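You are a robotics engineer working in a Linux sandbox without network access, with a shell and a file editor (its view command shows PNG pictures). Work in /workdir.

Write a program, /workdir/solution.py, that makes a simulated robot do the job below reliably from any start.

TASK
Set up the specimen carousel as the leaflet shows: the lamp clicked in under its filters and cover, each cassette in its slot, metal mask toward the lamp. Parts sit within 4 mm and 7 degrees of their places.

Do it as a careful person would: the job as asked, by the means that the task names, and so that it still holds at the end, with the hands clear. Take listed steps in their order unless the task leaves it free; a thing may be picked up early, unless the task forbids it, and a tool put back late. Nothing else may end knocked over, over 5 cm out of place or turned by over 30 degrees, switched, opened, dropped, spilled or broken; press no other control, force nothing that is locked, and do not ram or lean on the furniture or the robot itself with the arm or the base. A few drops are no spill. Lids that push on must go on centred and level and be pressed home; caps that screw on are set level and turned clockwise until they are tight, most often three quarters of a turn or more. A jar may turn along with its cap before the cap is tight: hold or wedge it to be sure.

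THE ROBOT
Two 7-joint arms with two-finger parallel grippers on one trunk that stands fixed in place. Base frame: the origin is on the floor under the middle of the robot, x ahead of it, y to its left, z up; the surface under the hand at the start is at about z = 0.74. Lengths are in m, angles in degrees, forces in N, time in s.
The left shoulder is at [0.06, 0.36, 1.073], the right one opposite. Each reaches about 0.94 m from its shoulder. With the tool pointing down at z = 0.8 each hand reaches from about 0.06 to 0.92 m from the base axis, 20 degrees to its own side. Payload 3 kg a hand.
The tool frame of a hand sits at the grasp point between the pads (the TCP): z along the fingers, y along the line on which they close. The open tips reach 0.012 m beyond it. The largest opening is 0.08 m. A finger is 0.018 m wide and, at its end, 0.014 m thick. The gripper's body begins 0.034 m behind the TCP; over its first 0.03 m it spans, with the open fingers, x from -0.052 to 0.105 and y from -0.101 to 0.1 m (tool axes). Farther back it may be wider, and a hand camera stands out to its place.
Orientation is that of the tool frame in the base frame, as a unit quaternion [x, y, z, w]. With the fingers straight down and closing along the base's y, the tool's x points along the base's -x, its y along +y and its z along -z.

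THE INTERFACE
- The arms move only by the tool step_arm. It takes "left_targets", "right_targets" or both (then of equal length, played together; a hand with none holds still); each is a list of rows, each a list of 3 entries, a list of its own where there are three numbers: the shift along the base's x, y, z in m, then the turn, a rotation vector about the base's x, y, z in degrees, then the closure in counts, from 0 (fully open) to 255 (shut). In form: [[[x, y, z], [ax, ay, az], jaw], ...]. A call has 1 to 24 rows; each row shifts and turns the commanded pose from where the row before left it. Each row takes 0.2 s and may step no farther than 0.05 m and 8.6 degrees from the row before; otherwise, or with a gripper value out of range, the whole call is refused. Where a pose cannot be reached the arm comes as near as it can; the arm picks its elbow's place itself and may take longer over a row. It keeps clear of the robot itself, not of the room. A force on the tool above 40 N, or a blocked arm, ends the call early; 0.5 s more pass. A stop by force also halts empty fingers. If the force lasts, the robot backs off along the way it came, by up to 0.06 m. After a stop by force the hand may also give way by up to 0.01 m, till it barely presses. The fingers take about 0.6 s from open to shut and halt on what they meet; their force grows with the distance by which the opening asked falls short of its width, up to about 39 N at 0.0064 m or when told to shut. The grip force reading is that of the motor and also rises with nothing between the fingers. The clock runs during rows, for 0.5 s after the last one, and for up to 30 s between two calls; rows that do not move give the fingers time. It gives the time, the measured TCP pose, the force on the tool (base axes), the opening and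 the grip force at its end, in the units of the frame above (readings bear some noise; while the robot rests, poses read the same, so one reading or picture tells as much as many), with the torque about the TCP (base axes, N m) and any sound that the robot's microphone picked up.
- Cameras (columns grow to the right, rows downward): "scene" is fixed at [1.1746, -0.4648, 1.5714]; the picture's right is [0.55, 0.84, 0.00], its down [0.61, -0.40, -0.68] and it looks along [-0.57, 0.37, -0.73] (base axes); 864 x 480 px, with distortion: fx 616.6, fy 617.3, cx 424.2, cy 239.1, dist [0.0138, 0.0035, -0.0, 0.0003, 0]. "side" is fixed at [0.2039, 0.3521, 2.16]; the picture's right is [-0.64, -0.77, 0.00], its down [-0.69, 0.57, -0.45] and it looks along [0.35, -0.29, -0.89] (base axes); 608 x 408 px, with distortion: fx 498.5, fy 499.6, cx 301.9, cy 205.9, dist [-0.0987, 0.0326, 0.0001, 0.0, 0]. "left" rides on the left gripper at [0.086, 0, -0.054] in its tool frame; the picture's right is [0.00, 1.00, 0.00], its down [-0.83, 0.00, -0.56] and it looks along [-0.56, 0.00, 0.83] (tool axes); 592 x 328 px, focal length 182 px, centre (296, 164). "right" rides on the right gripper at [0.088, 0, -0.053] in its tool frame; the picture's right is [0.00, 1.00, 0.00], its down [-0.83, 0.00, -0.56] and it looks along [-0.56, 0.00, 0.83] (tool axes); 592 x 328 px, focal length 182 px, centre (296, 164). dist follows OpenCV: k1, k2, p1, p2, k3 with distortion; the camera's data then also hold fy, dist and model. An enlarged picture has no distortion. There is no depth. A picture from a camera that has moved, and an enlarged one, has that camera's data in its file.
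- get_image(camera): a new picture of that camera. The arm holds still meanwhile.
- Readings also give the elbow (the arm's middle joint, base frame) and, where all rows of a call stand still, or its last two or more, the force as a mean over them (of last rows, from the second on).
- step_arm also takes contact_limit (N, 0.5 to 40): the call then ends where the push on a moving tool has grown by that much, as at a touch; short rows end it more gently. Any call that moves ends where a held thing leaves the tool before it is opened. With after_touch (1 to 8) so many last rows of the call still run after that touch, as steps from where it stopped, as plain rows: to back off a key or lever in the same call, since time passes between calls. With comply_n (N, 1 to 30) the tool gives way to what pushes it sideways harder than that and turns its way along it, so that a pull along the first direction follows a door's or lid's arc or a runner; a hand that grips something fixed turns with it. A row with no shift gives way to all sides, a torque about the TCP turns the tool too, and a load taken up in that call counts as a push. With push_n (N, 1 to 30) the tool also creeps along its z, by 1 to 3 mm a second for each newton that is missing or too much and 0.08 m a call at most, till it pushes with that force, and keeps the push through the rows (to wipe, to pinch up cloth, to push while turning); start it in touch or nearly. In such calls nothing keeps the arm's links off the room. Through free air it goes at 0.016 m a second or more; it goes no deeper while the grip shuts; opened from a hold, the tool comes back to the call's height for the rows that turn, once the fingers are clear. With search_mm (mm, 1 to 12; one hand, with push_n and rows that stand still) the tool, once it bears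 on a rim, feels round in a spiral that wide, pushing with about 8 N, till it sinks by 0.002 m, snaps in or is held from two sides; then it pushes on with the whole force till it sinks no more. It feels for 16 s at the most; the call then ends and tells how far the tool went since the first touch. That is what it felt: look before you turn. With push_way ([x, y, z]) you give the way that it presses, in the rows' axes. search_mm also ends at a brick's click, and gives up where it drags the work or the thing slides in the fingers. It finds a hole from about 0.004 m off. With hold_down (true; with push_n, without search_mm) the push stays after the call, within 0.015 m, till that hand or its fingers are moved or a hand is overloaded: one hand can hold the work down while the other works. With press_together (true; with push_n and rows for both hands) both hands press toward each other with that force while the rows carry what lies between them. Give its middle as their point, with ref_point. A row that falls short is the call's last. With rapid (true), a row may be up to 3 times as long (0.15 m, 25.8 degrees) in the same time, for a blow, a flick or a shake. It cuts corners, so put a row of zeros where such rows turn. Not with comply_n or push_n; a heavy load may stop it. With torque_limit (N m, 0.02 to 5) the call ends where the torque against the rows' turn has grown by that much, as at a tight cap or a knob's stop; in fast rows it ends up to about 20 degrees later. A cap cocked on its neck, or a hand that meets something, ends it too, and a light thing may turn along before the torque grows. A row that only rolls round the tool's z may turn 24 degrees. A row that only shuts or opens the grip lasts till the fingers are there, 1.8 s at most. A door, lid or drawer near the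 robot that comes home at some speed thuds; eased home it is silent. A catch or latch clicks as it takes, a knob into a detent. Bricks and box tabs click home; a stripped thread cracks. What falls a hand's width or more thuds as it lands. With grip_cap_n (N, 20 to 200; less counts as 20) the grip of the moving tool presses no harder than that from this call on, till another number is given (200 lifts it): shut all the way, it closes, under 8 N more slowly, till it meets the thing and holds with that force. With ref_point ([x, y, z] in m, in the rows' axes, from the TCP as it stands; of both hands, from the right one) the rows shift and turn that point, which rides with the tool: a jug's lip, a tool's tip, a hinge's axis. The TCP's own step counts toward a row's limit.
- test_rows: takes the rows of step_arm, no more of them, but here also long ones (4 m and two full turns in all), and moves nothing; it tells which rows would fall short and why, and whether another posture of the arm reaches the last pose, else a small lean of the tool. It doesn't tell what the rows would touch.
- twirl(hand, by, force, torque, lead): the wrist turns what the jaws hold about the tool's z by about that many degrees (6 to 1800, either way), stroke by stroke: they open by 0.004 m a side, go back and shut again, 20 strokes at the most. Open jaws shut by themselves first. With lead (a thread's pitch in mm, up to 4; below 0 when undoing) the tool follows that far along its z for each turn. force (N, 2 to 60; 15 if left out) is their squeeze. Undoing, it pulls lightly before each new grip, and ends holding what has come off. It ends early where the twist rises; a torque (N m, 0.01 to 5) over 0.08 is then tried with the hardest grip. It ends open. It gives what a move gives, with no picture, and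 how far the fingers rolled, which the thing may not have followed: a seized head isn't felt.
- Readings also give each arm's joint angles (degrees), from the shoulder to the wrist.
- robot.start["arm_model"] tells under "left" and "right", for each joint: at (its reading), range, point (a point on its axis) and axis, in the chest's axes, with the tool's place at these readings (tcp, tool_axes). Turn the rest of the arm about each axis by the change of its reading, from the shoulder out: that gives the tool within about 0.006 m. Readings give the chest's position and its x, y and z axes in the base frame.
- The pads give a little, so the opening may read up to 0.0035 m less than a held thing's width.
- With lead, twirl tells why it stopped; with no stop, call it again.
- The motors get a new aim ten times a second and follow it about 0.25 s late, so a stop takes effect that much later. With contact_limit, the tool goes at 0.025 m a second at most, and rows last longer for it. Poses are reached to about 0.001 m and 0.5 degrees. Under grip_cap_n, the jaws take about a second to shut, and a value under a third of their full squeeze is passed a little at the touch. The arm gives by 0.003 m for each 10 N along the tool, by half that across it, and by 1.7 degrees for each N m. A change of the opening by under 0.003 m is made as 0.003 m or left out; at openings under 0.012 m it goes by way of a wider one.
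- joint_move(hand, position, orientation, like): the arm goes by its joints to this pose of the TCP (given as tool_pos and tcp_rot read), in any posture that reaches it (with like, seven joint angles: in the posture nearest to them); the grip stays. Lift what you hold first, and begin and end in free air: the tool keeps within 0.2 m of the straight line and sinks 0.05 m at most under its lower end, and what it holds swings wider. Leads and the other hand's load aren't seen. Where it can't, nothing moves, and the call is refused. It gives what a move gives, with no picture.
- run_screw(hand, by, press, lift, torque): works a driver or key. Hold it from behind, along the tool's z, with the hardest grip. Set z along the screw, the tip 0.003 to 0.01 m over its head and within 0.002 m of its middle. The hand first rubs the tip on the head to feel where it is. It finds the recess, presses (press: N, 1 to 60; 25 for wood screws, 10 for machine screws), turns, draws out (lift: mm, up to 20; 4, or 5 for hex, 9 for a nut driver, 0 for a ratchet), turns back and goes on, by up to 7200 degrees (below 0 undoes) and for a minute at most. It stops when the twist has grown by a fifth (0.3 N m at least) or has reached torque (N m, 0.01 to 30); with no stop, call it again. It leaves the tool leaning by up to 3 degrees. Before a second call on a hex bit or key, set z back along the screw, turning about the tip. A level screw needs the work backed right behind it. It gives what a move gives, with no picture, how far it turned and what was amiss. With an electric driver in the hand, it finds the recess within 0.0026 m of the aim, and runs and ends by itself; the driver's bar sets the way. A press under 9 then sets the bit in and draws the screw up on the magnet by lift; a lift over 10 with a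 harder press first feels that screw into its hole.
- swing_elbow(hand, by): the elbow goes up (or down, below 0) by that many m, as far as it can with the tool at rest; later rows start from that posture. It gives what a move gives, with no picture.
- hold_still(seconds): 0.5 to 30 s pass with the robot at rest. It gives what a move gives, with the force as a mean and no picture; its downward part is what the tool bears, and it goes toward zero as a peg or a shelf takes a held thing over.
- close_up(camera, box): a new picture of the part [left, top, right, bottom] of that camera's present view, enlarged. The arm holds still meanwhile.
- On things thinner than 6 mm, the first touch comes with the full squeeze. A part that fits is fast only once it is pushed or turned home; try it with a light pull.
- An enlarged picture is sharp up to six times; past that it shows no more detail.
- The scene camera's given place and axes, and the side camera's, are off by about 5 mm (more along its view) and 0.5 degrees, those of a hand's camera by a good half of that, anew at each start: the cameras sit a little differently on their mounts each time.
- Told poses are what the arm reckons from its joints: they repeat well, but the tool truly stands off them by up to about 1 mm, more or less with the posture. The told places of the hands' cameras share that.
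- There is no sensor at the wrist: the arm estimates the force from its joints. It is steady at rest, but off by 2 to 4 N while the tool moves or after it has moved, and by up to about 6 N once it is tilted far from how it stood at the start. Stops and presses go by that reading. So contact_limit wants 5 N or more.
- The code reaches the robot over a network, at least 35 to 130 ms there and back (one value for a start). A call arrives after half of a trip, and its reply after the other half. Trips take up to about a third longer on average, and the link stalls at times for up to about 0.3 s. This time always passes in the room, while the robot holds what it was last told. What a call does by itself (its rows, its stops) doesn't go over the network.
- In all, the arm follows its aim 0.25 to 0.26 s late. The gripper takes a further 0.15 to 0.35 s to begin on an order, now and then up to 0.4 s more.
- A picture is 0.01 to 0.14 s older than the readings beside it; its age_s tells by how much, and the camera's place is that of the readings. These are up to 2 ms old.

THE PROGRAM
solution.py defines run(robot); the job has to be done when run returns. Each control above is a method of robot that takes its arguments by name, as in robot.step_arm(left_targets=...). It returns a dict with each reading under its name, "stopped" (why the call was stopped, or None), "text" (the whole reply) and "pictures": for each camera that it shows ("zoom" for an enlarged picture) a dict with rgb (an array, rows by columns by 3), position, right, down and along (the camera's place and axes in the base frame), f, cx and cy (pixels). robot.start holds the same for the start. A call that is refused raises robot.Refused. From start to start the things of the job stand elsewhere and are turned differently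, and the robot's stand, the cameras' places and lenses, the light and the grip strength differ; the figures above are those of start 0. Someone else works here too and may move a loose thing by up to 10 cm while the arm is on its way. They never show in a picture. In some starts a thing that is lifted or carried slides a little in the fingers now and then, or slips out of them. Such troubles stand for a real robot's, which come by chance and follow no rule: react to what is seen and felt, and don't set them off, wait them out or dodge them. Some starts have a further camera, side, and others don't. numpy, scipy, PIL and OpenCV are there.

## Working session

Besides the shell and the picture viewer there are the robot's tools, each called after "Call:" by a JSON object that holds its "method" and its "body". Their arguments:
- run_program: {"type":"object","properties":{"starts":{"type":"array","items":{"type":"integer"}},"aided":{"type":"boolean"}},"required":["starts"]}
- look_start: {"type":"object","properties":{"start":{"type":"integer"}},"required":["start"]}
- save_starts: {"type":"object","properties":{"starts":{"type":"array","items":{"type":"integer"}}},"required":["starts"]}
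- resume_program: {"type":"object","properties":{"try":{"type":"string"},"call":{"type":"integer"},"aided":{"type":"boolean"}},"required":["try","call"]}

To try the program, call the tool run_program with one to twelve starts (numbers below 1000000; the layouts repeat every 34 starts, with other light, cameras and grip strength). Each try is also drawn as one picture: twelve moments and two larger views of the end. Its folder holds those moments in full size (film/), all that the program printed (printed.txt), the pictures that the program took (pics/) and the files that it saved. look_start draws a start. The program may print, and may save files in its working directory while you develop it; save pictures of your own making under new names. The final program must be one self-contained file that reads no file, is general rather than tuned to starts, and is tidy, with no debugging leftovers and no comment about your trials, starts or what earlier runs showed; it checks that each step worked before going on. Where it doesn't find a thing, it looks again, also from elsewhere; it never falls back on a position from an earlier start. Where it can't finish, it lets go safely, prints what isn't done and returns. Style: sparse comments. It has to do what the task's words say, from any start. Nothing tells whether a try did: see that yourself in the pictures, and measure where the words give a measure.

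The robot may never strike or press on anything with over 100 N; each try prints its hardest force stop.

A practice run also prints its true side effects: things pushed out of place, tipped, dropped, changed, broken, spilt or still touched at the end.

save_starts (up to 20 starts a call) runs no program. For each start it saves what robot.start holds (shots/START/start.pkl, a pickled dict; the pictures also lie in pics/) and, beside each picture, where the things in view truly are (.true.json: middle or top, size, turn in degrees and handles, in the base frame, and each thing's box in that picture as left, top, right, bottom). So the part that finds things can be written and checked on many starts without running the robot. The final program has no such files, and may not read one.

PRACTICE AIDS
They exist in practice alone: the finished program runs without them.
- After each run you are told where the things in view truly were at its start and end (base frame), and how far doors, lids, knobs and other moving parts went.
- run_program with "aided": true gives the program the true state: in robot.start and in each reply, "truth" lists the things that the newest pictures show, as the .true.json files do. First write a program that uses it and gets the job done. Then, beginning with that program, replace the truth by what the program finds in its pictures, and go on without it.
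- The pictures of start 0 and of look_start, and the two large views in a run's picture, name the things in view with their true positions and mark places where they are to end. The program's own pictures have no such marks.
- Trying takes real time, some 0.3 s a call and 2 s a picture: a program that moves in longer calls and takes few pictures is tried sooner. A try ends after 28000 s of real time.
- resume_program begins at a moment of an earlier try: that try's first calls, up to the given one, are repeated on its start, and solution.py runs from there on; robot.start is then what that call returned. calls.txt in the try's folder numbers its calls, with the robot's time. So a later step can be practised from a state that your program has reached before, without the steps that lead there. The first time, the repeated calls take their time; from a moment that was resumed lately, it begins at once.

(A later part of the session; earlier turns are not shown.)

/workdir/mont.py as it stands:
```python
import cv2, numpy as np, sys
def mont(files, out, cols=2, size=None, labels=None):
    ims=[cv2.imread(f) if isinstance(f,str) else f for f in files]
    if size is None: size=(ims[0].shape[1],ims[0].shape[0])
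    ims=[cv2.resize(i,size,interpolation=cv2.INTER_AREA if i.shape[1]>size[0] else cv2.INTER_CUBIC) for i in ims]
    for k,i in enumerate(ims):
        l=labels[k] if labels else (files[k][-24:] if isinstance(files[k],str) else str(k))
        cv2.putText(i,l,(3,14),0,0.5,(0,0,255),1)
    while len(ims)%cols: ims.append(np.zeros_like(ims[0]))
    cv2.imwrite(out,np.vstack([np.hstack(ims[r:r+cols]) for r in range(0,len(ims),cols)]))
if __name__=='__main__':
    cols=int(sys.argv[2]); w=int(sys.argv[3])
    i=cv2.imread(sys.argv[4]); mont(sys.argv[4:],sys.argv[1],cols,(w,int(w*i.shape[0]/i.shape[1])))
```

```bash
cd /workdir && awk '$2>600 && $2<1000' runs/034_start93/calls.txt | awk '{printf "%s:%s:%s  ", $1,$2,substr($4,1,5)} NR%12==0{print ""}' | head -24; ls runs/034_start93/pics | sed -n '400,470p' | tr '\n' ' '; cat runs/034_start68/printed.txt runs/034_start70/printed.txt
```

```text
502:601.9:joint  503:601.9:close  504:602.0:close  505:603.2:step_  506:603.2:close  507:603.3:close  508:604.2:step_  509:605.8:step_  510:606.9:step_  511:608.3:step_  512:609.8:step_  513:609.9:close  
514:609.9:close  515:612.9:joint  516:618.0:joint  517:618.1:close  518:619.1:step_  519:623.6:step_  520:623.7:close  521:624.6:step_  522:624.7:close  523:625.7:step_  524:628.9:step_  525:630.1:step_  
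526:631.2:step_  527:632.2:step_  528:632.2:close  529:636.6:step_  530:637.8:joint  531:640.2:joint  532:640.3:close  533:640.3:close  534:644.2:step_  535:644.2:close  536:645.2:step_  537:647.0:step_  
538:648.1:step_  539:649.7:step_  540:651.0:step_  541:651.1:close  542:655.8:joint  543:656.8:joint  544:657.9:step_  545:662.0:joint  546:662.0:close  547:662.1:close  548:663.2:step_  549:663.3:close  
550:663.3:close  551:664.3:step_  552:665.8:step_  553:667.0:step_  554:668.1:step_  555:669.5:step_  556:669.5:close  557:669.6:close  558:672.5:joint  559:677.3:joint  560:681.8:joint  561:682.9:step_  
562:684.3:joint  563:684.3:close  564:687.1:step_  565:688.8:joint  566:688.8:close  567:689.7:step_  568:691.3:joint  569:695.1:joint  570:696.3:step_  571:698.8:joint  572:698.9:close  573:699.0:close  
574:699.9:step_  575:702.8:joint  576:703.6:joint  577:706.1:joint  578:706.1:close  579:706.2:close  580:707.1:step_  581:710.0:joint  582:710.8:joint  583:713.3:joint  584:713.4:close  585:713.4:close  
586:714.4:step_  587:717.3:joint  588:718.0:joint  589:720.6:joint  590:720.6:close  591:720.7:close  592:721.6:step_  593:724.5:joint  594:725.3:joint  595:727.8:joint  596:727.9:close  597:727.9:close  
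598:728.9:step_  599:731.8:joint  600:732.5:joint  601:735.0:joint  602:735.1:close  603:735.1:close  604:736.0:step_  605:738.8:joint  606:739.6:joint  607:742.1:joint  608:742.1:close  609:742.2:close  
610:743.1:step_  611:746.0:joint  612:746.7:joint  613:749.2:joint  614:749.3:close  615:749.3:close  616:750.2:step_  617:753.2:joint  618:753.9:joint  619:756.5:joint  620:756.5:close  621:756.6:close  
622:757.5:step_  623:760.5:joint  624:761.2:joint  625:763.8:joint  626:763.8:close  627:763.9:close  628:764.8:step_  629:767.6:joint  630:768.3:joint  631:770.9:joint  632:770.9:close  633:771.0:close  
634:771.9:step_  635:774.7:joint  636:775.5:joint  637:778.0:joint  638:778.1:close  639:778.1:close  640:779.1:step_  641:782.2:joint  642:782.9:joint  643:785.5:joint  644:785.5:close  645:785.6:close  
646:786.6:step_  647:789.8:joint  648:790.5:joint  649:793.1:joint  650:793.1:close  651:793.2:close  652:794.1:step_  653:796.9:joint  654:797.6:joint  655:800.2:joint  656:800.2:close  657:800.3:close  
658:801.2:step_  659:804.3:joint  660:805.1:joint  661:807.6:joint  662:807.6:close  663:807.7:close  664:808.7:step_  665:811.7:joint  666:812.5:joint  667:815.0:joint  668:815.1:close  669:815.2:close  
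670:816.1:step_  671:819.0:joint  672:819.8:joint  673:822.3:joint  674:822.4:close  675:822.4:close  676:823.3:step_  677:826.5:joint  678:827.2:joint  679:829.8:joint  680:829.8:close  681:829.9:close  
682:830.8:step_  683:833.9:joint  684:834.6:joint  685:837.1:joint  686:837.3:close  687:837.3:close  688:838.3:step_  689:841.3:joint  690:842.0:joint  691:844.5:joint  692:844.6:close  693:844.7:close  
694:845.6:step_  695:848.6:joint  696:849.3:joint  697:851.9:joint  698:851.9:close  699:852.0:close  700:852.9:step_  701:855.8:joint  702:856.6:joint  703:859.1:joint  704:859.2:close  705:859.2:close  
706:860.1:step_  707:862.9:joint  708:863.7:joint  709:866.2:joint  710:866.3:close  711:866.3:close  712:867.2:step_  713:870.1:joint  714:870.9:joint  715:873.4:joint  716:873.5:close  717:873.5:close  
718:874.5:step_  719:877.6:joint  720:878.3:joint  721:880.9:joint  722:880.9:close  723:881.0:close  724:881.9:step_  725:884.8:joint  726:885.6:joint  727:888.1:joint  728:888.2:close  729:888.2:close  
730:889.2:step_  731:892.2:joint  732:893.0:joint  733:895.5:joint  734:895.6:close  735:895.7:close  736:896.6:step_  737:899.6:joint  738:900.4:joint  739:902.9:joint  740:903.0:close  741:903.0:close  
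742:904.0:step_  743:906.9:joint  744:907.6:joint  745:910.2:joint  746:910.2:close  747:910.3:close  748:911.2:step_  749:914.4:joint  750:915.2:joint  751:917.7:joint  752:917.8:close  753:917.8:close  
754:918.9:step_  755:921.9:joint  756:922.7:joint  757:925.2:joint  758:925.3:close  759:925.3:close  760:926.3:step_  761:929.1:joint  762:929.9:joint  763:932.4:joint  764:932.5:close  765:932.5:close  
766:933.4:step_  767:936.4:joint  768:937.1:joint  769:939.7:joint  770:939.7:close  771:939.8:close  772:940.7:step_  773:943.8:joint  774:944.6:joint  775:947.1:joint  776:947.2:close  777:947.2:close  
778:948.1:step_  779:951.2:joint  780:952.0:joint  781:954.5:joint  782:954.6:close  783:954.6:close  784:955.6:step_  785:958.6:joint  786:959.4:joint  787:961.9:joint  788:962.0:close  789:962.0:close  
213_zoom.png 216_zoom.json 216_zoom.png 220_zoom.json 220_zoom.png 222_zoom.json 222_zoom.png 228_zoom.json 228_zoom.png 232_zoom.json 232_zoom.png 233_zoom.json 233_zoom.png 235_zoom.json 235_zoom.png 241_zoom.json 241_zoom.png 245_zoom.json 245_zoom.png 248_zoom.json 248_zoom.png 250_zoom.json 250_zoom.png 256_zoom.json 256_zoom.png 261_zoom.json 261_zoom.png 262_zoom.json 262_zoom.png 264_zoom.json 264_zoom.png 271_zoom.json 271_zoom.png 273_zoom.json 273_zoom.png 280_zoom.json 280_zoom.png 285_zoom.json 285_zoom.png 286_zoom.json 286_zoom.png 289_zoom.json 289_zoom.png 290_zoom.json 290_zoom.png 293_zoom.json 293_zoom.png 299_zoom.json 299_zoom.png 304_zoom.json 304_zoom.png 305_zoom.json 305_zoom.png 307_zoom.json 307_zoom.png 308_zoom.json 308_zoom.png 314_zoom.json 314_zoom.png 315_zoom.json 315_zoom.png 318_zoom.json 318_zoom.png 326_zoom.json 326_zoom.png 330_zoom.json 330_zoom.png 331_zoom.json 331_zoom.png 335_zoom.json 335_zoom.png no hand gets at the lamp
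The carousel is set up.
no hand gets at the lamp
the purple cassette slipped out of the left hand
The carousel is set up.
```

```bash
cd /workdir && cat src/e_vision.py
```

```text
# ---------------------------------------------------------------- finding and measuring

COVERED = 150
AREA = np.array([[0.28, -0.72], [1.02, 0.72]])


class Judge:
    """Scores poses of a shape by how its spots land on their paints. A spot that may be covered neither fits nor
    misses, but the telling paint has to show where no known thing and no large patch of it explains it."""

    def __init__(self, shape, views, known):
        self.views = views
        groups = shape.groups + [[("", *row[1:]) for row in shape.telling]]
        rows = [(g, *row) for g, group in enumerate(groups) for row in group]
        names = sorted({row[1] for row in rows})
        self.points, self.normals = (np.float32(np.concatenate([row[k] for row in rows])) for k in (2, 3))
        group, layer, weight = np.concatenate(
            [[(g, names.index(paint), w)] * len(points) for g, paint, points, _, w in rows]).T
        self.layer = layer.astype(np.int32)
        self.weights = np.float32((group[:, None] == np.arange(len(groups))) * weight[:, None])
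        self.powers = np.r_[np.full(len(shape.groups), 1 / len(shape.groups)), 0.3]
        self.maps = []
        for view in views:
            covered = view.cover(join(view.blockers, *[part.boxes[part.shape.underlay:] for part in known]))
            floor = np.uint8(COVERED * np.maximum(covered, view.paint_map("teal") / 255 * ("teal" not in names)))
            layers = []
            for name in names:
                paint = name or shape.telling[0][0]
                layer = np.maximum(view.paint_map(paint), floor * bool(name))
                if paint in PAINT:
                    taken = view.cover(join(view.blockers, *[part.pose @ boxes for part in known for other, boxes
                                                             in part.shape.painted if ALIKE[other, PAINT[paint]]]))
                    if not name and paint in ("black", "ink", "teal", "metal"):
                        taken |= cv2.dilate(cv2.blur(layer, (121, 121)), np.ones((61, 61))) > 170
                        taken = cv2.dilate(np.uint8(taken), np.ones((5, 5))) > 0 if paint == "metal" else taken
                    layer[taken] = np.minimum(layer[taken], COVERED if name else 30)
                layers.append(layer)
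            self.maps.append(np.array(layers))

    def __call__(self, poses, only=None):
        hits = np.zeros((len(poses), self.weights.shape[1]), np.float32)
        seen = hits + 0.15 * self.weights.sum(0)
        for view, maps in zip(self.views, self.maps):
            if only not in (None, view):
                continue
            T = np.float32(inverse(view.pose) @ poses)
            x, y, z = (T[:, k, :3] @ self.points.T + T[:, k, 3:] for k in range(3))
            eye = inverse(T)[:, :3, 3].astype(np.float32)
            facing = unit(eye) @ self.normals.T + np.float32(size(self.normals) == 0)
            centre, f = np.float32((view.centre + 0.5) * view.shrink), np.float32(view.f * view.shrink)
            z = f / np.maximum(z, 0.01)
            u, v = (x * z + centre[0]).astype(np.int32), (y * z + centre[1]).astype(np.int32)
            _, height, width = maps.shape
            weight = np.clip(2.5 * facing - 0.25, 0, 1) * ((u > 0) & (u < width) & (v > 0) & (v < height))
            found = maps.take((self.layer * height + v) * width + u, mode="clip")
            hits += (found * weight) @ self.weights / 255
            seen += weight @ self.weights
        return np.prod((hits / seen + 0.05) ** self.powers, axis=1)


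def guesses(shape, view, found, area, count):
    """Poses at rest that put a spot of the shape's telling paint on a pixel of that paint."""
    rows, columns = np.nonzero(found > COVERED)
    rays = view.rays((np.c_[columns, rows] + 0.5) / view.shrink - 0.5)
    ground = view.eye + rays * (TABLE + 0.03 - view.eye[2]) / np.minimum(rays[:, 2:], -1e-3)
    chance = ((ground[:, :2] > area[0]) & (ground[:, :2] < area[1])).all(1) * 1.0
    if not chance.any():
        return join()
    chance /= cv2.blur(found, (31, 31))[rows, columns] + 30.0
    chance *= cv2.blur(view.paint_map("metal"), (31, 31))[rows, columns] + 10.0
    rays = rays[RANDOM.choice(len(rays), count, p=chance / chance.sum())]
    kinds = RANDOM.choice(len(shape.rests), count, p=[rest[0] for rest in shape.rests])
    _, tilt, roll, spread, low, high = np.array(shape.rests, float)[kinds].T
    roll += 180 * RANDOM.integers(2, size=count) + 1.5 * spread * RANDOM.normal(size=count)
    poses = turn(Z, 360 * RANDOM.random(count)) @ turn(Y, tilt + spread * RANDOM.normal(size=count)) @ turn(Z, roll)
    points = np.concatenate([row[1] for row in shape.telling])
    lever = (poses[:, :3, :3] @ (points[RANDOM.integers(len(points), size=count)] - shape.middle)[..., None])[..., 0]
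    height = TABLE + RANDOM.uniform(low, high) * MM + lever[:, 2]
    middle = view.eye + rays * ((height - view.eye[2]) / rays[:, 2])[:, None] - lever
    poses[:, :3, 3] = middle - poses[:, :3, :3] @ shape.middle
    return poses


def distinct(shape, poses, scores, count, gap=0.012, crowd=99):
    """The best poses, leaving out those close to a better one, and with no more than `crowd` in any one place."""
    marks = apply(poses, shape.middle + [(0, 0, shape.height / 2), (0, 0, -shape.height / 2), (0.01, 0, 0)])
    order, kept = np.argsort(-scores)[:6000], []
    company = np.zeros(len(poses))
    while len(order) and len(kept) < count:
        kept.append(order[0])
        away = size(marks[order] - marks[order[0]])
        company[order] += away[:, 2] < 0.05
        order = order[(away[:, :3 - shape.is_round].max(1) > gap) & (company[order] < crowd)]
    return poses[kept], scores[kept]


def climb(shape, judge, poses, steps, tries=20):
    """Improves each pose by random steps of the given sizes (m)."""
    freedom = np.minimum(shape.leeway / FREE, 1) * [1, 1, 0.7, 1.5, 1.5, 1] / ([1] * 3 + [shape.radius] * 3)
    for step in steps:
        moves = RANDOM.normal(size=(len(poses), tries, 6)) * freedom * step
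        moves *= RANDOM.random(moves.shape) < 0.6
        moves[:, 0] = 0
        middles = pose(apply(poses, shape.middle[None]))
        trials = middles @ twist(moves) @ inverse(middles) @ poses[:, None]
        if not shape.upright:
            trials[:, 1:4] = poses[:, None] @ shape.flips[1:]
            lowest = (trials[..., 2, :3] @ shape.corners.T).min(-1) + trials[..., 2, 3]
            trials[..., 2, 3] += np.maximum(0, TABLE - 3 * MM - lowest)
        scores = judge(trials.reshape(-1, 4, 4)).reshape(-1, tries)
        poses = trials[np.arange(len(poses)), scores.argmax(1)]
    return poses, scores.max(1)


def search(shape, judge, area, count, known):
    """The few likeliest poses of a shape among the known boxes."""
    poses = [join()]
    for view, maps in zip(judge.views, judge.maps):
        tried = guesses(shape, view, maps[0], area, count)
        poses.append(tried[np.argsort(-judge(tried, view))[:count // 15]])
    poses = join(*poses)
    if not shape.upright:
        poses = poses[clearance(pose(apply(poses, shape.middle[None])) @ box(1, 1, 1), known) > -0.012]
    if not len(poses):
        return poses
    kept = 6 + count // 5000
    poses, _ = distinct(shape, poses, judge(poses), 9 * kept, crowd=25)
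    poses, _ = distinct(shape, *climb(shape, judge, poses, np.array([8, 6, 5, 4, 4, 3]) * MM), 2 * kept, crowd=6)
    poses, scores = climb(shape, judge, poses, np.array([4, 3, 3, 2, 2, 1.5, 1, 1]) * MM, 40)
    poses, scores = distinct(shape, poses, scores, kept, crowd=3)
    return poses[scores > 0.7 * scores[0]]


def outline(shape, at, view, known):
    """The points of a shape's edges that the view shows, the outward normals there, and their paints."""
    points, tangent, first, second = np.swapaxes(shape.edges, 0, 1)
    ray = apply(inverse(at), view.eye) - points
    a, b = (first * ray).sum(1), (second * ray).sum(1)
    keep = np.where(shape.crease, a > 0, a * b < 0)
    normal = unit(np.cross(tangent, ray))[keep]
    normal *= np.sign((normal * (first * ~shape.crease[:, None] + second)[keep]).sum(1))[:, None]
    points, normal, crease = apply(at, points[keep]), normal @ at[:3, :3].T, shape.crease[keep]
    shown = view.holds(view.project(points), 4)
    others = join(known, view.blockers)
    if shown.any():
        way = unit(points[shown].mean(0) - view.eye)
        off_ray = size(np.cross(others[:, :3, 3] - view.eye, way)) - np.linalg.norm(others[:, :3, :3], axis=(1, 2))
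        others = others[off_ray < size(np.cross(points[shown] - view.eye, way)).max()]
        shown[shown] = ~(hidden(view.eye, (points + 0.3 * MM * normal)[shown], at @ shape.boxes) & ~crease[shown]
                         | hidden(view.eye, points[shown], others, 1.5 * MM))
    return points[shown], normal[shown], shape.paints[keep][shown]


def edges_near(view, points, normals, paints, reach):
    """How far along each normal the picture has an edge of that paint, how good it is, and a pixel's size."""
    pixels = view.project(points)
    across = (view.project(points + 1e-4 * normals) - pixels) / 1e-4
    grain = np.maximum(1 / size(across), 0.15 * MM)
    half = int(np.ceil(max(reach / np.median(grain), 1.5) * 2))
    steps = np.arange(-half - 4, half + 5) / 2
    colours = view.colours(pixels[:, None] + (across * grain[:, None])[:, None] * steps[:, None])
    match = MATCH[paints[:, None], colour_codes(colours)]
    slope = size(colours[:, 4:] - colours[:, :-4])
    before, here, after = slope[:, 1:-3], slope[:, 2:-2], slope[:, 3:-1]
    inside = np.maximum(match[:, :-8], match[:, 1:-7])
    light = colours.min(2)
    suits = np.where(paints[:, None] == PAINT["white"], light[:, 2:-6] > light[:, 6:-2],
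                     inside * (1 - 0.6 * match[:, 8:]))
    good = ((here >= before) & (here > after)) * here ** 2 / (here ** 2 + 18 ** 2) * suits
    best = np.arange(len(points)), (good * np.exp(-(2 * steps[4:-4] / half) ** 2)).argmax(1)
    peak = 0.5 * (after[best] - before[best]) / np.maximum(2 * here[best] - before[best] - after[best], 1e-6)
    return (steps[4:-4][best[1]] + np.clip(peak, -1, 1) / 2) * grain, good[best], grain


def rates(points, normals, frame):
    """How far the points move along their normals for a small twist in a frame."""
    normals = normals @ frame[:3, :3]
    return np.c_[normals, np.cross(apply(inverse(frame), points), normals)]


SLIDES = join([pose((x * MM, 0, z * MM)) @ turn(Y, pitch) for x in range(-15, 16, 3) for z in range(-9, 16, 3)
               for pitch in range(-39, 40, 3)])


class Fit:
    """A pose fitted to the edges in some views. Its prior is the given pose, give or take `leeway` in `frame`."""

    def __init__(self, shape, start, views, known, leeway=FREE, frame=None, reaches=(4, 3, 2, 1.2, 0.8), cameras=()):
        frame = pose(apply(start, shape.middle)) if frame is None else frame
        views = [view for view in views if view.holds(view.project(apply(start, shape.corners))).any()]
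        slip = np.full(3 * len(views), (0.6 if len(views) > 1 else 0.01) * MM)
        stiffness = 1 / np.concatenate([leeway, slip] + [spread((3, 3, 6), 0.4)] * len(cameras)) ** 2
        x = np.concatenate([np.zeros(6), 0 * slip] + [untwist(camera.offset) for camera in cameras])
        self.pose = start
        for reach in np.array(reaches) * MM:
            rows, misses, goods, grains = [np.zeros((0, len(x)))], [[]], [[]], [[]]
            for k, view in enumerate(views):
                points, normals, paints = outline(shape, self.pose, view, known)
                if len(points):
                    miss, good, grain = edges_near(view, points + x[6 + 3 * k:9 + 3 * k], normals, paints, reach)
                    rows.append(np.hstack([rates(points, normals, frame)] + [normals * (v is view) for v in views] + [
                        -rates(points, normals, view.pose) * (view.camera is camera) for camera in cameras]))
                    misses.append(miss), goods.append(good), grains.append(grain)
            J, miss, good, grain = map(np.concatenate, (rows, misses, goods, grains))
            step = np.zeros(len(x))
            for width in (1, 0.5, 0.3, 0.3):
                noise = grain + 0.3 * MM
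                weight = good / noise ** 2 / (1 + ((miss - J @ step) / (width * reach + 0.3 * grain)) ** 2)
                information = J.T @ (J * weight[:, None]) + np.diag(stiffness)
                step = np.linalg.solve(information, J.T @ (weight * miss) - stiffness * x)
            x += step
            self.pose = frame @ twist(x[:6]) @ inverse(frame) @ start
            for camera, offset in zip(cameras, x[6 + len(slip):].reshape(-1, 6)):
                camera.offset = twist(offset)
        self.count = len(miss)
        matched = good * np.exp(-((miss - J @ step) / (0.35 * MM + 0.6 * grain)) ** 2)
        self.quality = matched.sum() / (len(miss) + 15)
        self.latest = matched[len(miss) - len(misses[-1]):].sum() / (len(misses[-1]) + 15)
        self.slips = dict(zip(views, x[6:6 + len(slip)].reshape(-1, 3)))


class Finder:
    """Looks for a shape in some views, among known things. Each way gives the fit of most merit, or None."""

    def __init__(self, shape, views, known):
        self.shape, self.views = shape, views
        self.judge = Judge(shape, views, known)
        self.boxes = join(*[part.boxes for part in known])

    def best(self, poses, leeway, frame=None, rival=None):
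        fits = [Fit(self.shape, start, self.views, self.boxes, leeway, frame) for start in poses]
        for fit in fits:
            sunk = TABLE - apply(fit.pose, self.shape.corners)[:, 2].min()
            crushed = -clearance((fit.pose @ self.shape.boxes)[None], self.boxes)[0]
            clashes = not self.shape.upright and max(sunk, crushed) > 6 * MM
            fit.score = self.judge(fit.pose[None])[0] * (0.7 if clashes else 1)
            fit.merit = fit.score ** 2 * fit.quality * min(1, fit.quality / 0.3) ** 2
        if rival:
            fits = [rival] + [fit for fit in fits
                              if fit.merit > 1.1 * rival.merit and fit.quality > rival.quality + 0.02]
        return max(fits, key=lambda fit: fit.merit, default=None)

    def along(self, fit, leeway):
        """Tries the shape slid along its axis and turned over, which long edges alone don't tell apart."""
        if not fit or not len(self.shape.variants):
            return fit
        slid = fit.pose @ self.shape.variants
        slid, _ = distinct(self.shape, slid, self.judge(slid), 4, 0.007)
        return self.best(climb(self.shape, self.judge, slid, [1.5 * MM] * 2)[0], leeway, rival=fit)

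    def near(self, at):
        fit = self.best([at], np.minimum(NEARBY, self.shape.leeway))
        if fit.quality < 0.4 and fit.count:
            starts, _ = climb(self.shape, self.judge, join(at, at, at), np.array([4, 3, 2, 2, 1]) * MM, 30)
            fit = self.best(starts, self.shape.leeway, rival=fit)
        return fit

    def anywhere(self, area=AREA, count=8000, ghosts=(), hints=()):
        poses = search(self.shape, self.judge, area, count, self.boxes)
        if len(hints):
            poses = join(poses, hints[np.argsort(-self.judge(hints))[:2]])
        poses = [at for at in poses if all(differ(at, ghost, 0.015, 20, self.shape.middle) for ghost in ghosts)]
        return self.along(self.best(poses, self.shape.leeway), self.shape.leeway)

    def in_hand(self, at, tool):
        """A held part may have slid or swung between the pads."""
        pads = tool @ pose(5 * MM * Z)
        fit = self.best([at], self.shape.play, pads)
        slid = pads @ SLIDES @ inverse(pads) @ at
        slid, _ = distinct(self.shape, slid, self.judge(slid), 3, 0.005)
        other = self.best(slid, self.shape.play, pads, rival=fit)
        if not self.shape.is_round:
            return other
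        play = np.maximum(self.shape.play, spread((0, 0, 1.5), 0))
        rivals = [(self.best([raised(at, height * MM)], play, pads), 0.07) for height in (4, -4, -8, -12)]
        better = [rival for rival, margin in rivals + [(other, 0.15)] if rival.quality > fit.quality + margin]
        return max(better, key=lambda rival: rival.quality, default=fit)


def possible(fit):
    return fit.score > 0.42 and fit.quality > 0.2 or fit.quality > 0.42


def rough(fit):
    """Enough for a large thing while the cameras' places are still a little off."""
    return fit.score > 0.66 and fit.quality > 0.1


def likely(fit):
    return fit.score > 0.55 and fit.quality > 0.24


def certain(fit):
    return fit.score > 0.55 and fit.quality > 0.29 and fit.merit > 0.125


def borne_out(fit):
    """Whether a fit that began where the thing was expected shows it to be there."""
    return fit.quality > 0.25 and fit.score > 0.25 or fit.quality > 0.42


def around(point, reach):
    return point[:2] + [[-reach], [reach]]
```

```bash
cd /workdir && P=runs/034_start93/pics; ls $P | grep png | awk -F_ '$1>=555 && $1<=600' | tr '\n' ' '; python3 mont.py v/a.png 3 560 $P/556_zoom.png $P/557_zoom.png $P/563_zoom.png $P/566_zoom.png $P/572_zoom.png $P/573_zoom.png $P/578_zoom.png $P/579_zoom.png $P/579_zoom.png 2>&1 | tail -3
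```

```text
558_zoom.png 559_zoom.png 562_zoom.png 566_zoom.png 568_zoom.png 574_zoom.png 578_zoom.png 579_zoom.png 581_zoom.png 587_zoom.png 593_zoom.png 594_zoom.png 596_zoom.png 597_zoom.png     i=cv2.imread(sys.argv[4]); mont(sys.argv[4:],sys.argv[1],cols,(w,int(w*i.shape[0]/i.shape[1])))
                                                                           ^^^^^^^
AttributeError: 'NoneType' object has no attribute 'shape'
```

```bash
cd /workdir && P=runs/034_start93/pics; cat $P/558_zoom.json | head -c 900; echo; ls $P | grep png | sort -n | awk -F_ '{printf "%s ",$1}' | cut -c1-2600; echo; awk '$4!="close_up" && $4!="get_image"' runs/034_start93/calls.txt | wc -l; awk '{print $4}' runs/034_start93/calls.txt | sort | uniq -c
```

```text
{"position": [0.4192, 0.1242, 0.8762], "right": [1.0, 0.0029, -0.0062], "down": [0.0066, -0.2001, 0.9798], "along": [0.0016, -0.9798, -0.2001], "f": 462.6, "cx": 297.3, "cy": 89.0, "age_s": 0.04}
000 000 000 000 007 008 009 010 011 012 013 015 016 017 018 019 020 021 024 025 026 027 028 029 030 032 033 034 035 036 037 038 042 043 044 045 046 047 048 051 052 053 054 055 056 057 059 060 061 062 063 064 065 068 069 070 071 072 073 074 077 079 082 087 089 092 096 097 099 107 109 113 115 122 125 126 129 138 139 140 141 142 143 144 147 148 149 150 151 152 153 156 157 158 159 160 161 162 164 165 166 167 168 169 170 174 175 177 184 187 191 193 199 203 204 206 213 216 220 222 228 232 233 235 241 245 248 250 256 261 262 264 271 273 280 285 286 289 290 293 299 304 305 307 308 314 315 318 326 330 331 335 341 344 351 356 357 360 367 370 377 382 383 385 392 396 397 399 400 407 408 411 414 416 422 426 427 429 435 443 444 446 447 453 454 461 464 466 472 476 477 479 486 490 491 493 494 500 501 509 510 511 512 513 514 515 517 518 519 520 521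 522 523 525 526 527 528 529 530 531 534 535 537 544 548 549 551 552 558 559 562 566 568 574 578 579 581 587 593 594 596 597 603 604 610 613 620 621 626 627 632 633 638 639 644 645 651 652 657 658 663 664 669 670 675 676 682 683 688 689 694 695 700 701 706 707 712 713 719 720 725 726 731 732 737 738 743 744 749 750 756 757 762 763 768 769 774 775 780 781 786 787 793 794 799 800 805 806 811 812 817 818 823 824 829 830 836 837 842 843 848 849 854 855 863 864 866 872 877 878 880 881 887 888 892 895 897 904 906 908 911 913 917 920 928 931 932 933 934 935 936 937 939 940 941 942 943 944 945 947 948 949 950 951 952 953 955 956 957 958 959 960 961 965 966 968 979 980 981 982 983 984 985 987 988 989 990 991 992 993 995 996 997 998 999 1000 1001 1003 1004 1005 1006 1007 1008 1009 1013 1014 1016 1022 1027 1028 1030 1031 1038 1039 1043 1046 1048 1055 1060 1061 1063 1069 1074 1075 1077 1078 1085 1086 1090 1093 1095 1101 1105 1106 1108 1114 1119 1120 1122 1123 1129 1130 1135 1138 1140 1146 1149 1150 1152 1158 1162 1163 1165 1166 1172 1173 1176 1179 1181 1188 1193 1194 1197 1203 1208 1209 1211 1212 1218 1219 1222 1225 1227 1233 1238 1240 1243 1245 

710
    451 close_up
     23 get_image
    276 joint_move
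    434 step_arm
```

```bash
cd /workdir && P=runs/034_start93/pics; python3 mont.py v/a.png 3 520 $P/593_zoom.png $P/594_zoom.png $P/596_zoom.png $P/597_zoom.png $P/603_zoom.png $P/604_zoom.png $P/610_zoom.png $P/613_zoom.png $P/620_zoom.png $P/621_zoom.png $P/626_zoom.png $P/627_zoom.png 2>&1 | tail -3
```

```text
(no output)
```

View /workdir/v/a.png

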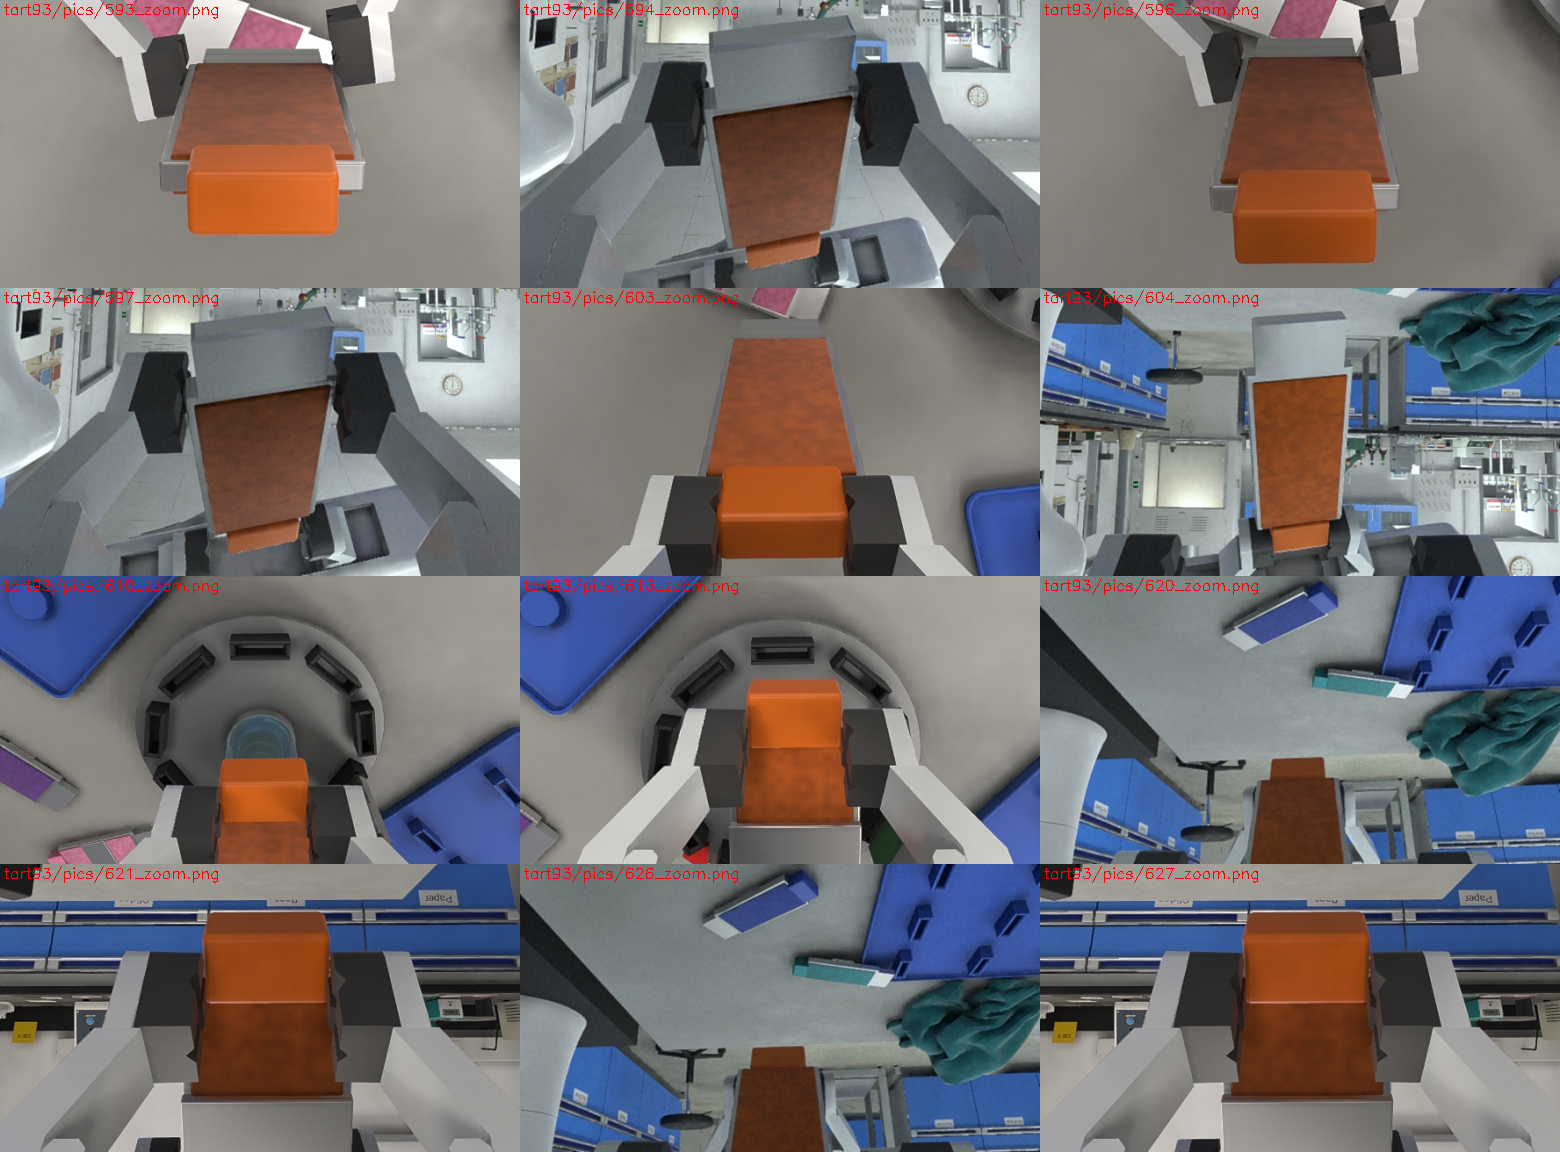

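```bash
cd /workdir && cp solution.py attic/solution_run034.py && cat > solution.py <<'EOF'
def run(robot):
    s = robot.start
    print(s.get("text", "")[:1500])
    for cam in ("scene", "side", "left", "right"):
        try:
            robot.get_image(camera=cam)
        except robot.Refused as e:
            print(cam, e)
EOF
```

```text
(no output)
```

Call:
{"method": "resume_program", "body": {"try": "034_start93", "call": 560}}

```text
start 93: the program ran to its end; ended at 679 s after 4 calls; force stops 1, the hardest at 40 N; side effects: lc orange is still touched; picture: runs/035_start93/film.png
truly, at the start (base frame, m): specimen carousel middle [0.609, 0.12, 0.769], turned -85.0 degrees; panel cassette middle [0.647, -0.148, 0.766], turned -54.0 degrees; swatch cassette middle [0.612, -0.124, 0.758], turned -70.0 degrees; swatch cassette middle [0.719, -0.124, 0.759], turned 96.0 degrees; swatch cassette middle [0.805, -0.092, 0.751], turned 77.0 degrees; swatch cassette middle [0.578, -0.218, 0.751], turned 178.0 degrees; swatch cassette middle [0.78, -0.034, 0.752], turned 90.0 degrees; swatch cassette middle [0.499, -0.149, 0.755], turned 132.0 degrees; swatch cassette middle [0.674, -0.201, 0.801], turned -34.0 degrees; swatch cassette middle [0.486, -0.248, 0.753], turned -98.0 degrees; narrow filter middle [0.752, 0.277, 0.792], turned -86.0 degrees; wide filter middle [0.578, 0.351, 0.801], turned -58.0 degrees; lamp cover middle [0.731, 0.37, 0.759], turned -113.0 degrees; xenon lamp middle [0.673, 0.407, 0.791], turned -90.0 degrees; parts tray middle [0.642, 0.352, 0.749], turned -90.0 degrees; parts tray middle [0.635, -0.16, 0.75], turned -90.0 degrees
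truly, at the end (base frame, m): specimen carousel middle [0.609, 0.12, 0.769], turned -85.0 degrees; panel cassette middle [0.445, -0.033, 0.745], turned -6.0 degrees; swatch cassette middle [0.579, 0.051, 0.83], turned 155.0 degrees; swatch cassette middle [0.632, 0.045, 0.83], turned -165.0 degrees; swatch cassette middle [0.805, -0.093, 0.751], turned 77.0 degrees; swatch cassette middle [0.421, 0.239, 0.746], turned -180.0 degrees; swatch cassette middle [0.645, 0.158, 0.945], turned -76.0 degrees; swatch cassette middle [0.4, -0.135, 0.746], turned 124.0 degrees; swatch cassette middle [0.393, 0.129, 0.745], turned 75.0 degrees; swatch cassette middle [0.486, -0.248, 0.753], turned -98.0 degrees; narrow filter middle [0.611, 0.12, 0.829], turned -111.0 degrees; wide filter middle [0.611, 0.12, 0.831], turned -75.0 degrees; lamp cover middle [0.611, 0.12, 0.893], turned -150.0 degrees; parts tray middle [0.642, 0.352, 0.749], turned -90.0 degrees; leaflet middle [0.896, 0.393, 0.873], turned -91.0 degrees; parts tray middle [0.635, -0.16, 0.75], turned -90.0 degrees
time: 679.0
left_tool_pos: [0.3609, 0.5, 1.1602]
left_tcp_rot: [0.372, 0.928, -0.001, 0.0]
left_ft_force: [1.0, 0.9, -1.5]
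left_moment: [0.03, 0.07, -0.22]
left_opening: 0.0501
left_grasp_force: 0.1
left_joint angles: [-25.4, -41.8, 0.3, 143.3, 0.3, 78.6, -68.9]
left_elbow: [-0.075, 0.2961, 1.3639]
right_tool_pos: [0.6573, 0.164, 0.998]
right_tcp_rot: [0.992, 0.124, 0.023, 0.012]
right_ft_force: [-1.8, 1.4, -0.1]
right_moment: [0.06, -0.04, 0.11]
right_opening: 0.0255
right_grasp_force: 33.4
right_joint angles: [41.5, 56.7, 1.1, 41.7, -3.6, 80.3, -151.7]
right_elbow: [0.2909, -0.154, 1.178]
chest position: [0.0005, 0.0003, 1.0731]
chest axes: [[1.0, 0.0, -0.0005], [0.0, 1.0, -0.0002], [0.0005, 0.0002, 1.0]]
stops so far: 1, the hardest at 40 N
stopped (right hand): the force on the tool passed its limit at 40 N (the readings are from after the stop); the commanded pose is now the measured one
```

```bash
cd /workdir && ls runs/035_start93 runs/035_start93/pics | tail -22; sed -n 1,3p runs/035_start93/calls.txt; P=runs/035_start93/pics; python3 mont.py v/a.png 2 780 $(ls $P/*scene.png | tail -1) $(ls $P/*side.png | tail -1) $(ls $P/*left.png | tail -1) $(ls $P/*right.png | tail -1)
```

```text
runs/035_start93:
calls.txt
film
film.png
pics
printed.txt
solution.py

runs/035_start93/pics:
607_scene.json
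607_scene.png
608_side.json
608_side.png
609_left.json
609_left.png
610_right.json
610_right.png
1 5.4 s step_arm
2 6.2 s step_arm
3 8.2 s joint_move
```

View /workdir/v/a.png

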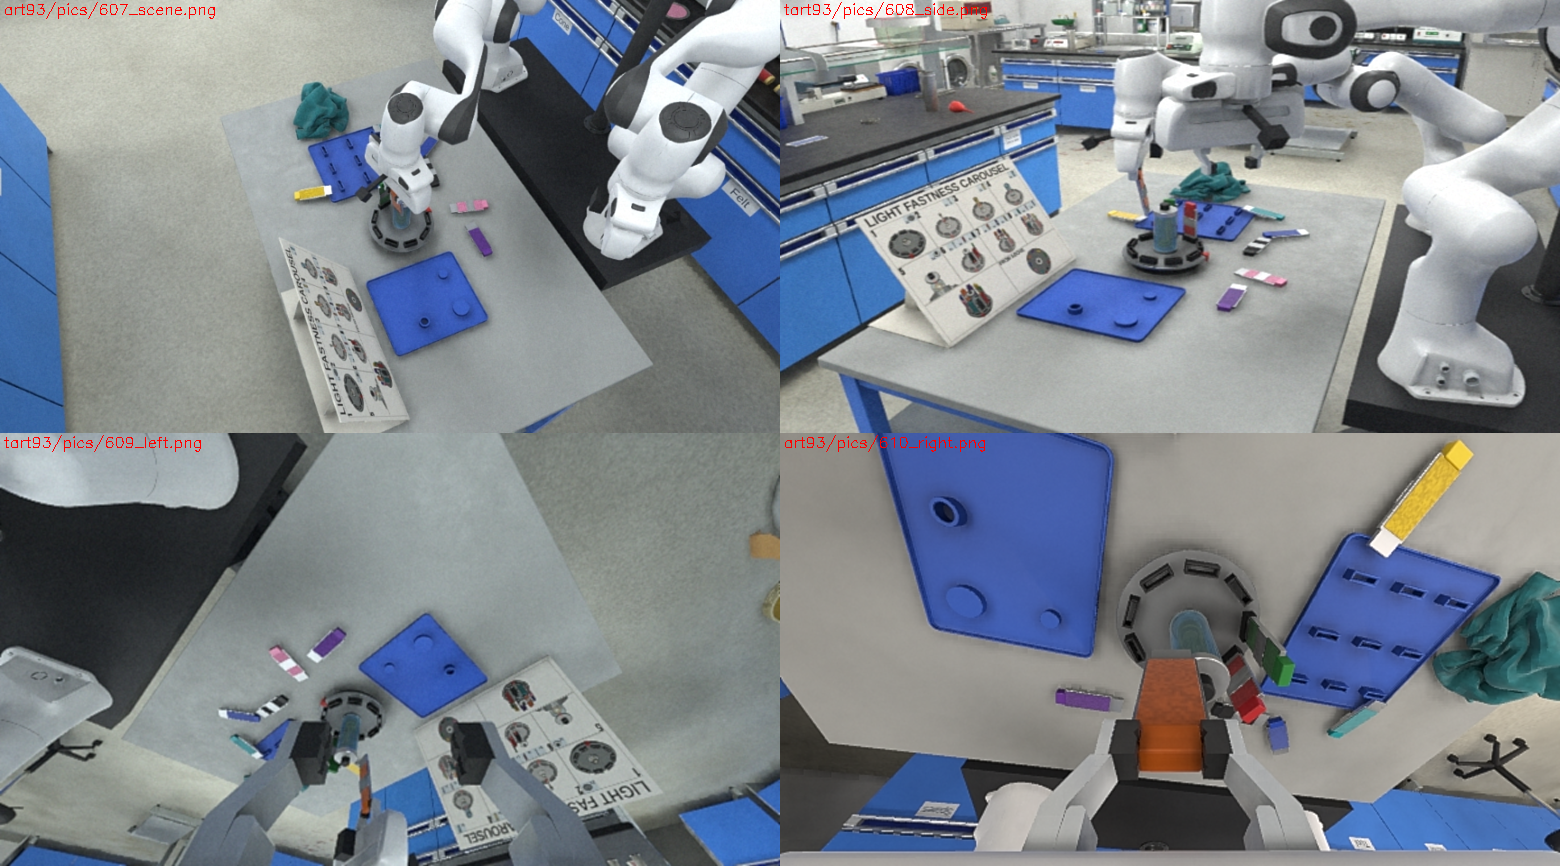

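Call:
{"method": "resume_program", "body": {"try": "034_start93", "call": 559}}

```text
start 93: the program ran to its end; ended at 675 s after 4 calls; force stops 0; side effects: lc orange is still touched; picture: runs/036_start93/film.png
truly, at the start (base frame, m): specimen carousel middle [0.609, 0.12, 0.769], turned -85.0 degrees; panel cassette middle [0.647, -0.148, 0.766], turned -54.0 degrees; swatch cassette middle [0.612, -0.124, 0.758], turned -70.0 degrees; swatch cassette middle [0.719, -0.124, 0.759], turned 96.0 degrees; swatch cassette middle [0.805, -0.092, 0.751], turned 77.0 degrees; swatch cassette middle [0.578, -0.218, 0.751], turned 178.0 degrees; swatch cassette middle [0.78, -0.034, 0.752], turned 90.0 degrees; swatch cassette middle [0.499, -0.149, 0.755], turned 132.0 degrees; swatch cassette middle [0.674, -0.201, 0.801], turned -34.0 degrees; swatch cassette middle [0.486, -0.248, 0.753], turned -98.0 degrees; narrow filter middle [0.752, 0.277, 0.792], turned -86.0 degrees; wide filter middle [0.578, 0.351, 0.801], turned -58.0 degrees; lamp cover middle [0.731, 0.37, 0.759], turned -113.0 degrees; xenon lamp middle [0.673, 0.407, 0.791], turned -90.0 degrees; parts tray middle [0.642, 0.352, 0.749], turned -90.0 degrees; parts tray middle [0.635, -0.16, 0.75], turned -90.0 degrees
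truly, at the end (base frame, m): specimen carousel middle [0.609, 0.12, 0.769], turned -85.0 degrees; panel cassette middle [0.445, -0.033, 0.745], turned -6.0 degrees; swatch cassette middle [0.579, 0.051, 0.83], turned 155.0 degrees; swatch cassette middle [0.632, 0.045, 0.83], turned -165.0 degrees; swatch cassette middle [0.805, -0.093, 0.751], turned 77.0 degrees; swatch cassette middle [0.421, 0.239, 0.746], turned -180.0 degrees; swatch cassette middle [0.612, 0.094, 1.088], turned 146.0 degrees; swatch cassette middle [0.4, -0.135, 0.746], turned 124.0 degrees; swatch cassette middle [0.393, 0.129, 0.745], turned 75.0 degrees; swatch cassette middle [0.486, -0.248, 0.753], turned -98.0 degrees; narrow filter middle [0.611, 0.12, 0.829], turned -113.0 degrees; wide filter middle [0.611, 0.12, 0.831], turned -77.0 degrees; lamp cover middle [0.611, 0.121, 0.893], turned -154.0 degrees; parts tray middle [0.635, -0.16, 0.75], turned -90.0 degrees
time: 674.8
left_tool_pos: [0.3604, 0.4997, 1.1605]
left_tcp_rot: [0.372, 0.928, -0.001, 0.0]
left_ft_force: [1.3, -1.1, 1.1]
left_moment: [0.03, 0.25, -0.21]
left_opening: 0.0501
left_grasp_force: 0.1
left_joint angles: [-25.4, -41.8, 0.3, 143.3, 0.3, 78.6, -68.9]
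left_elbow: [-0.075, 0.2961, 1.3639]
right_tool_pos: [0.5943, 0.0601, 1.1305]
right_tcp_rot: [-0.435, 0.859, 0.173, 0.205]
right_ft_force: [-0.3, 1.7, 1.1]
right_moment: [-0.43, 0.02, -0.44]
right_opening: 0.0252
right_grasp_force: 33.4
right_joint angles: [33.6, 8.7, 2.6, 107.6, 24.4, 39.0, -33.5]
right_elbow: [0.1659, -0.285, 1.373]
chest position: [-0.0, 0.0001, 1.0731]
chest axes: [[1.0, 0.0, 0.0], [0.0, 1.0, 0.0], [0.0, 0.0, 1.0]]
```

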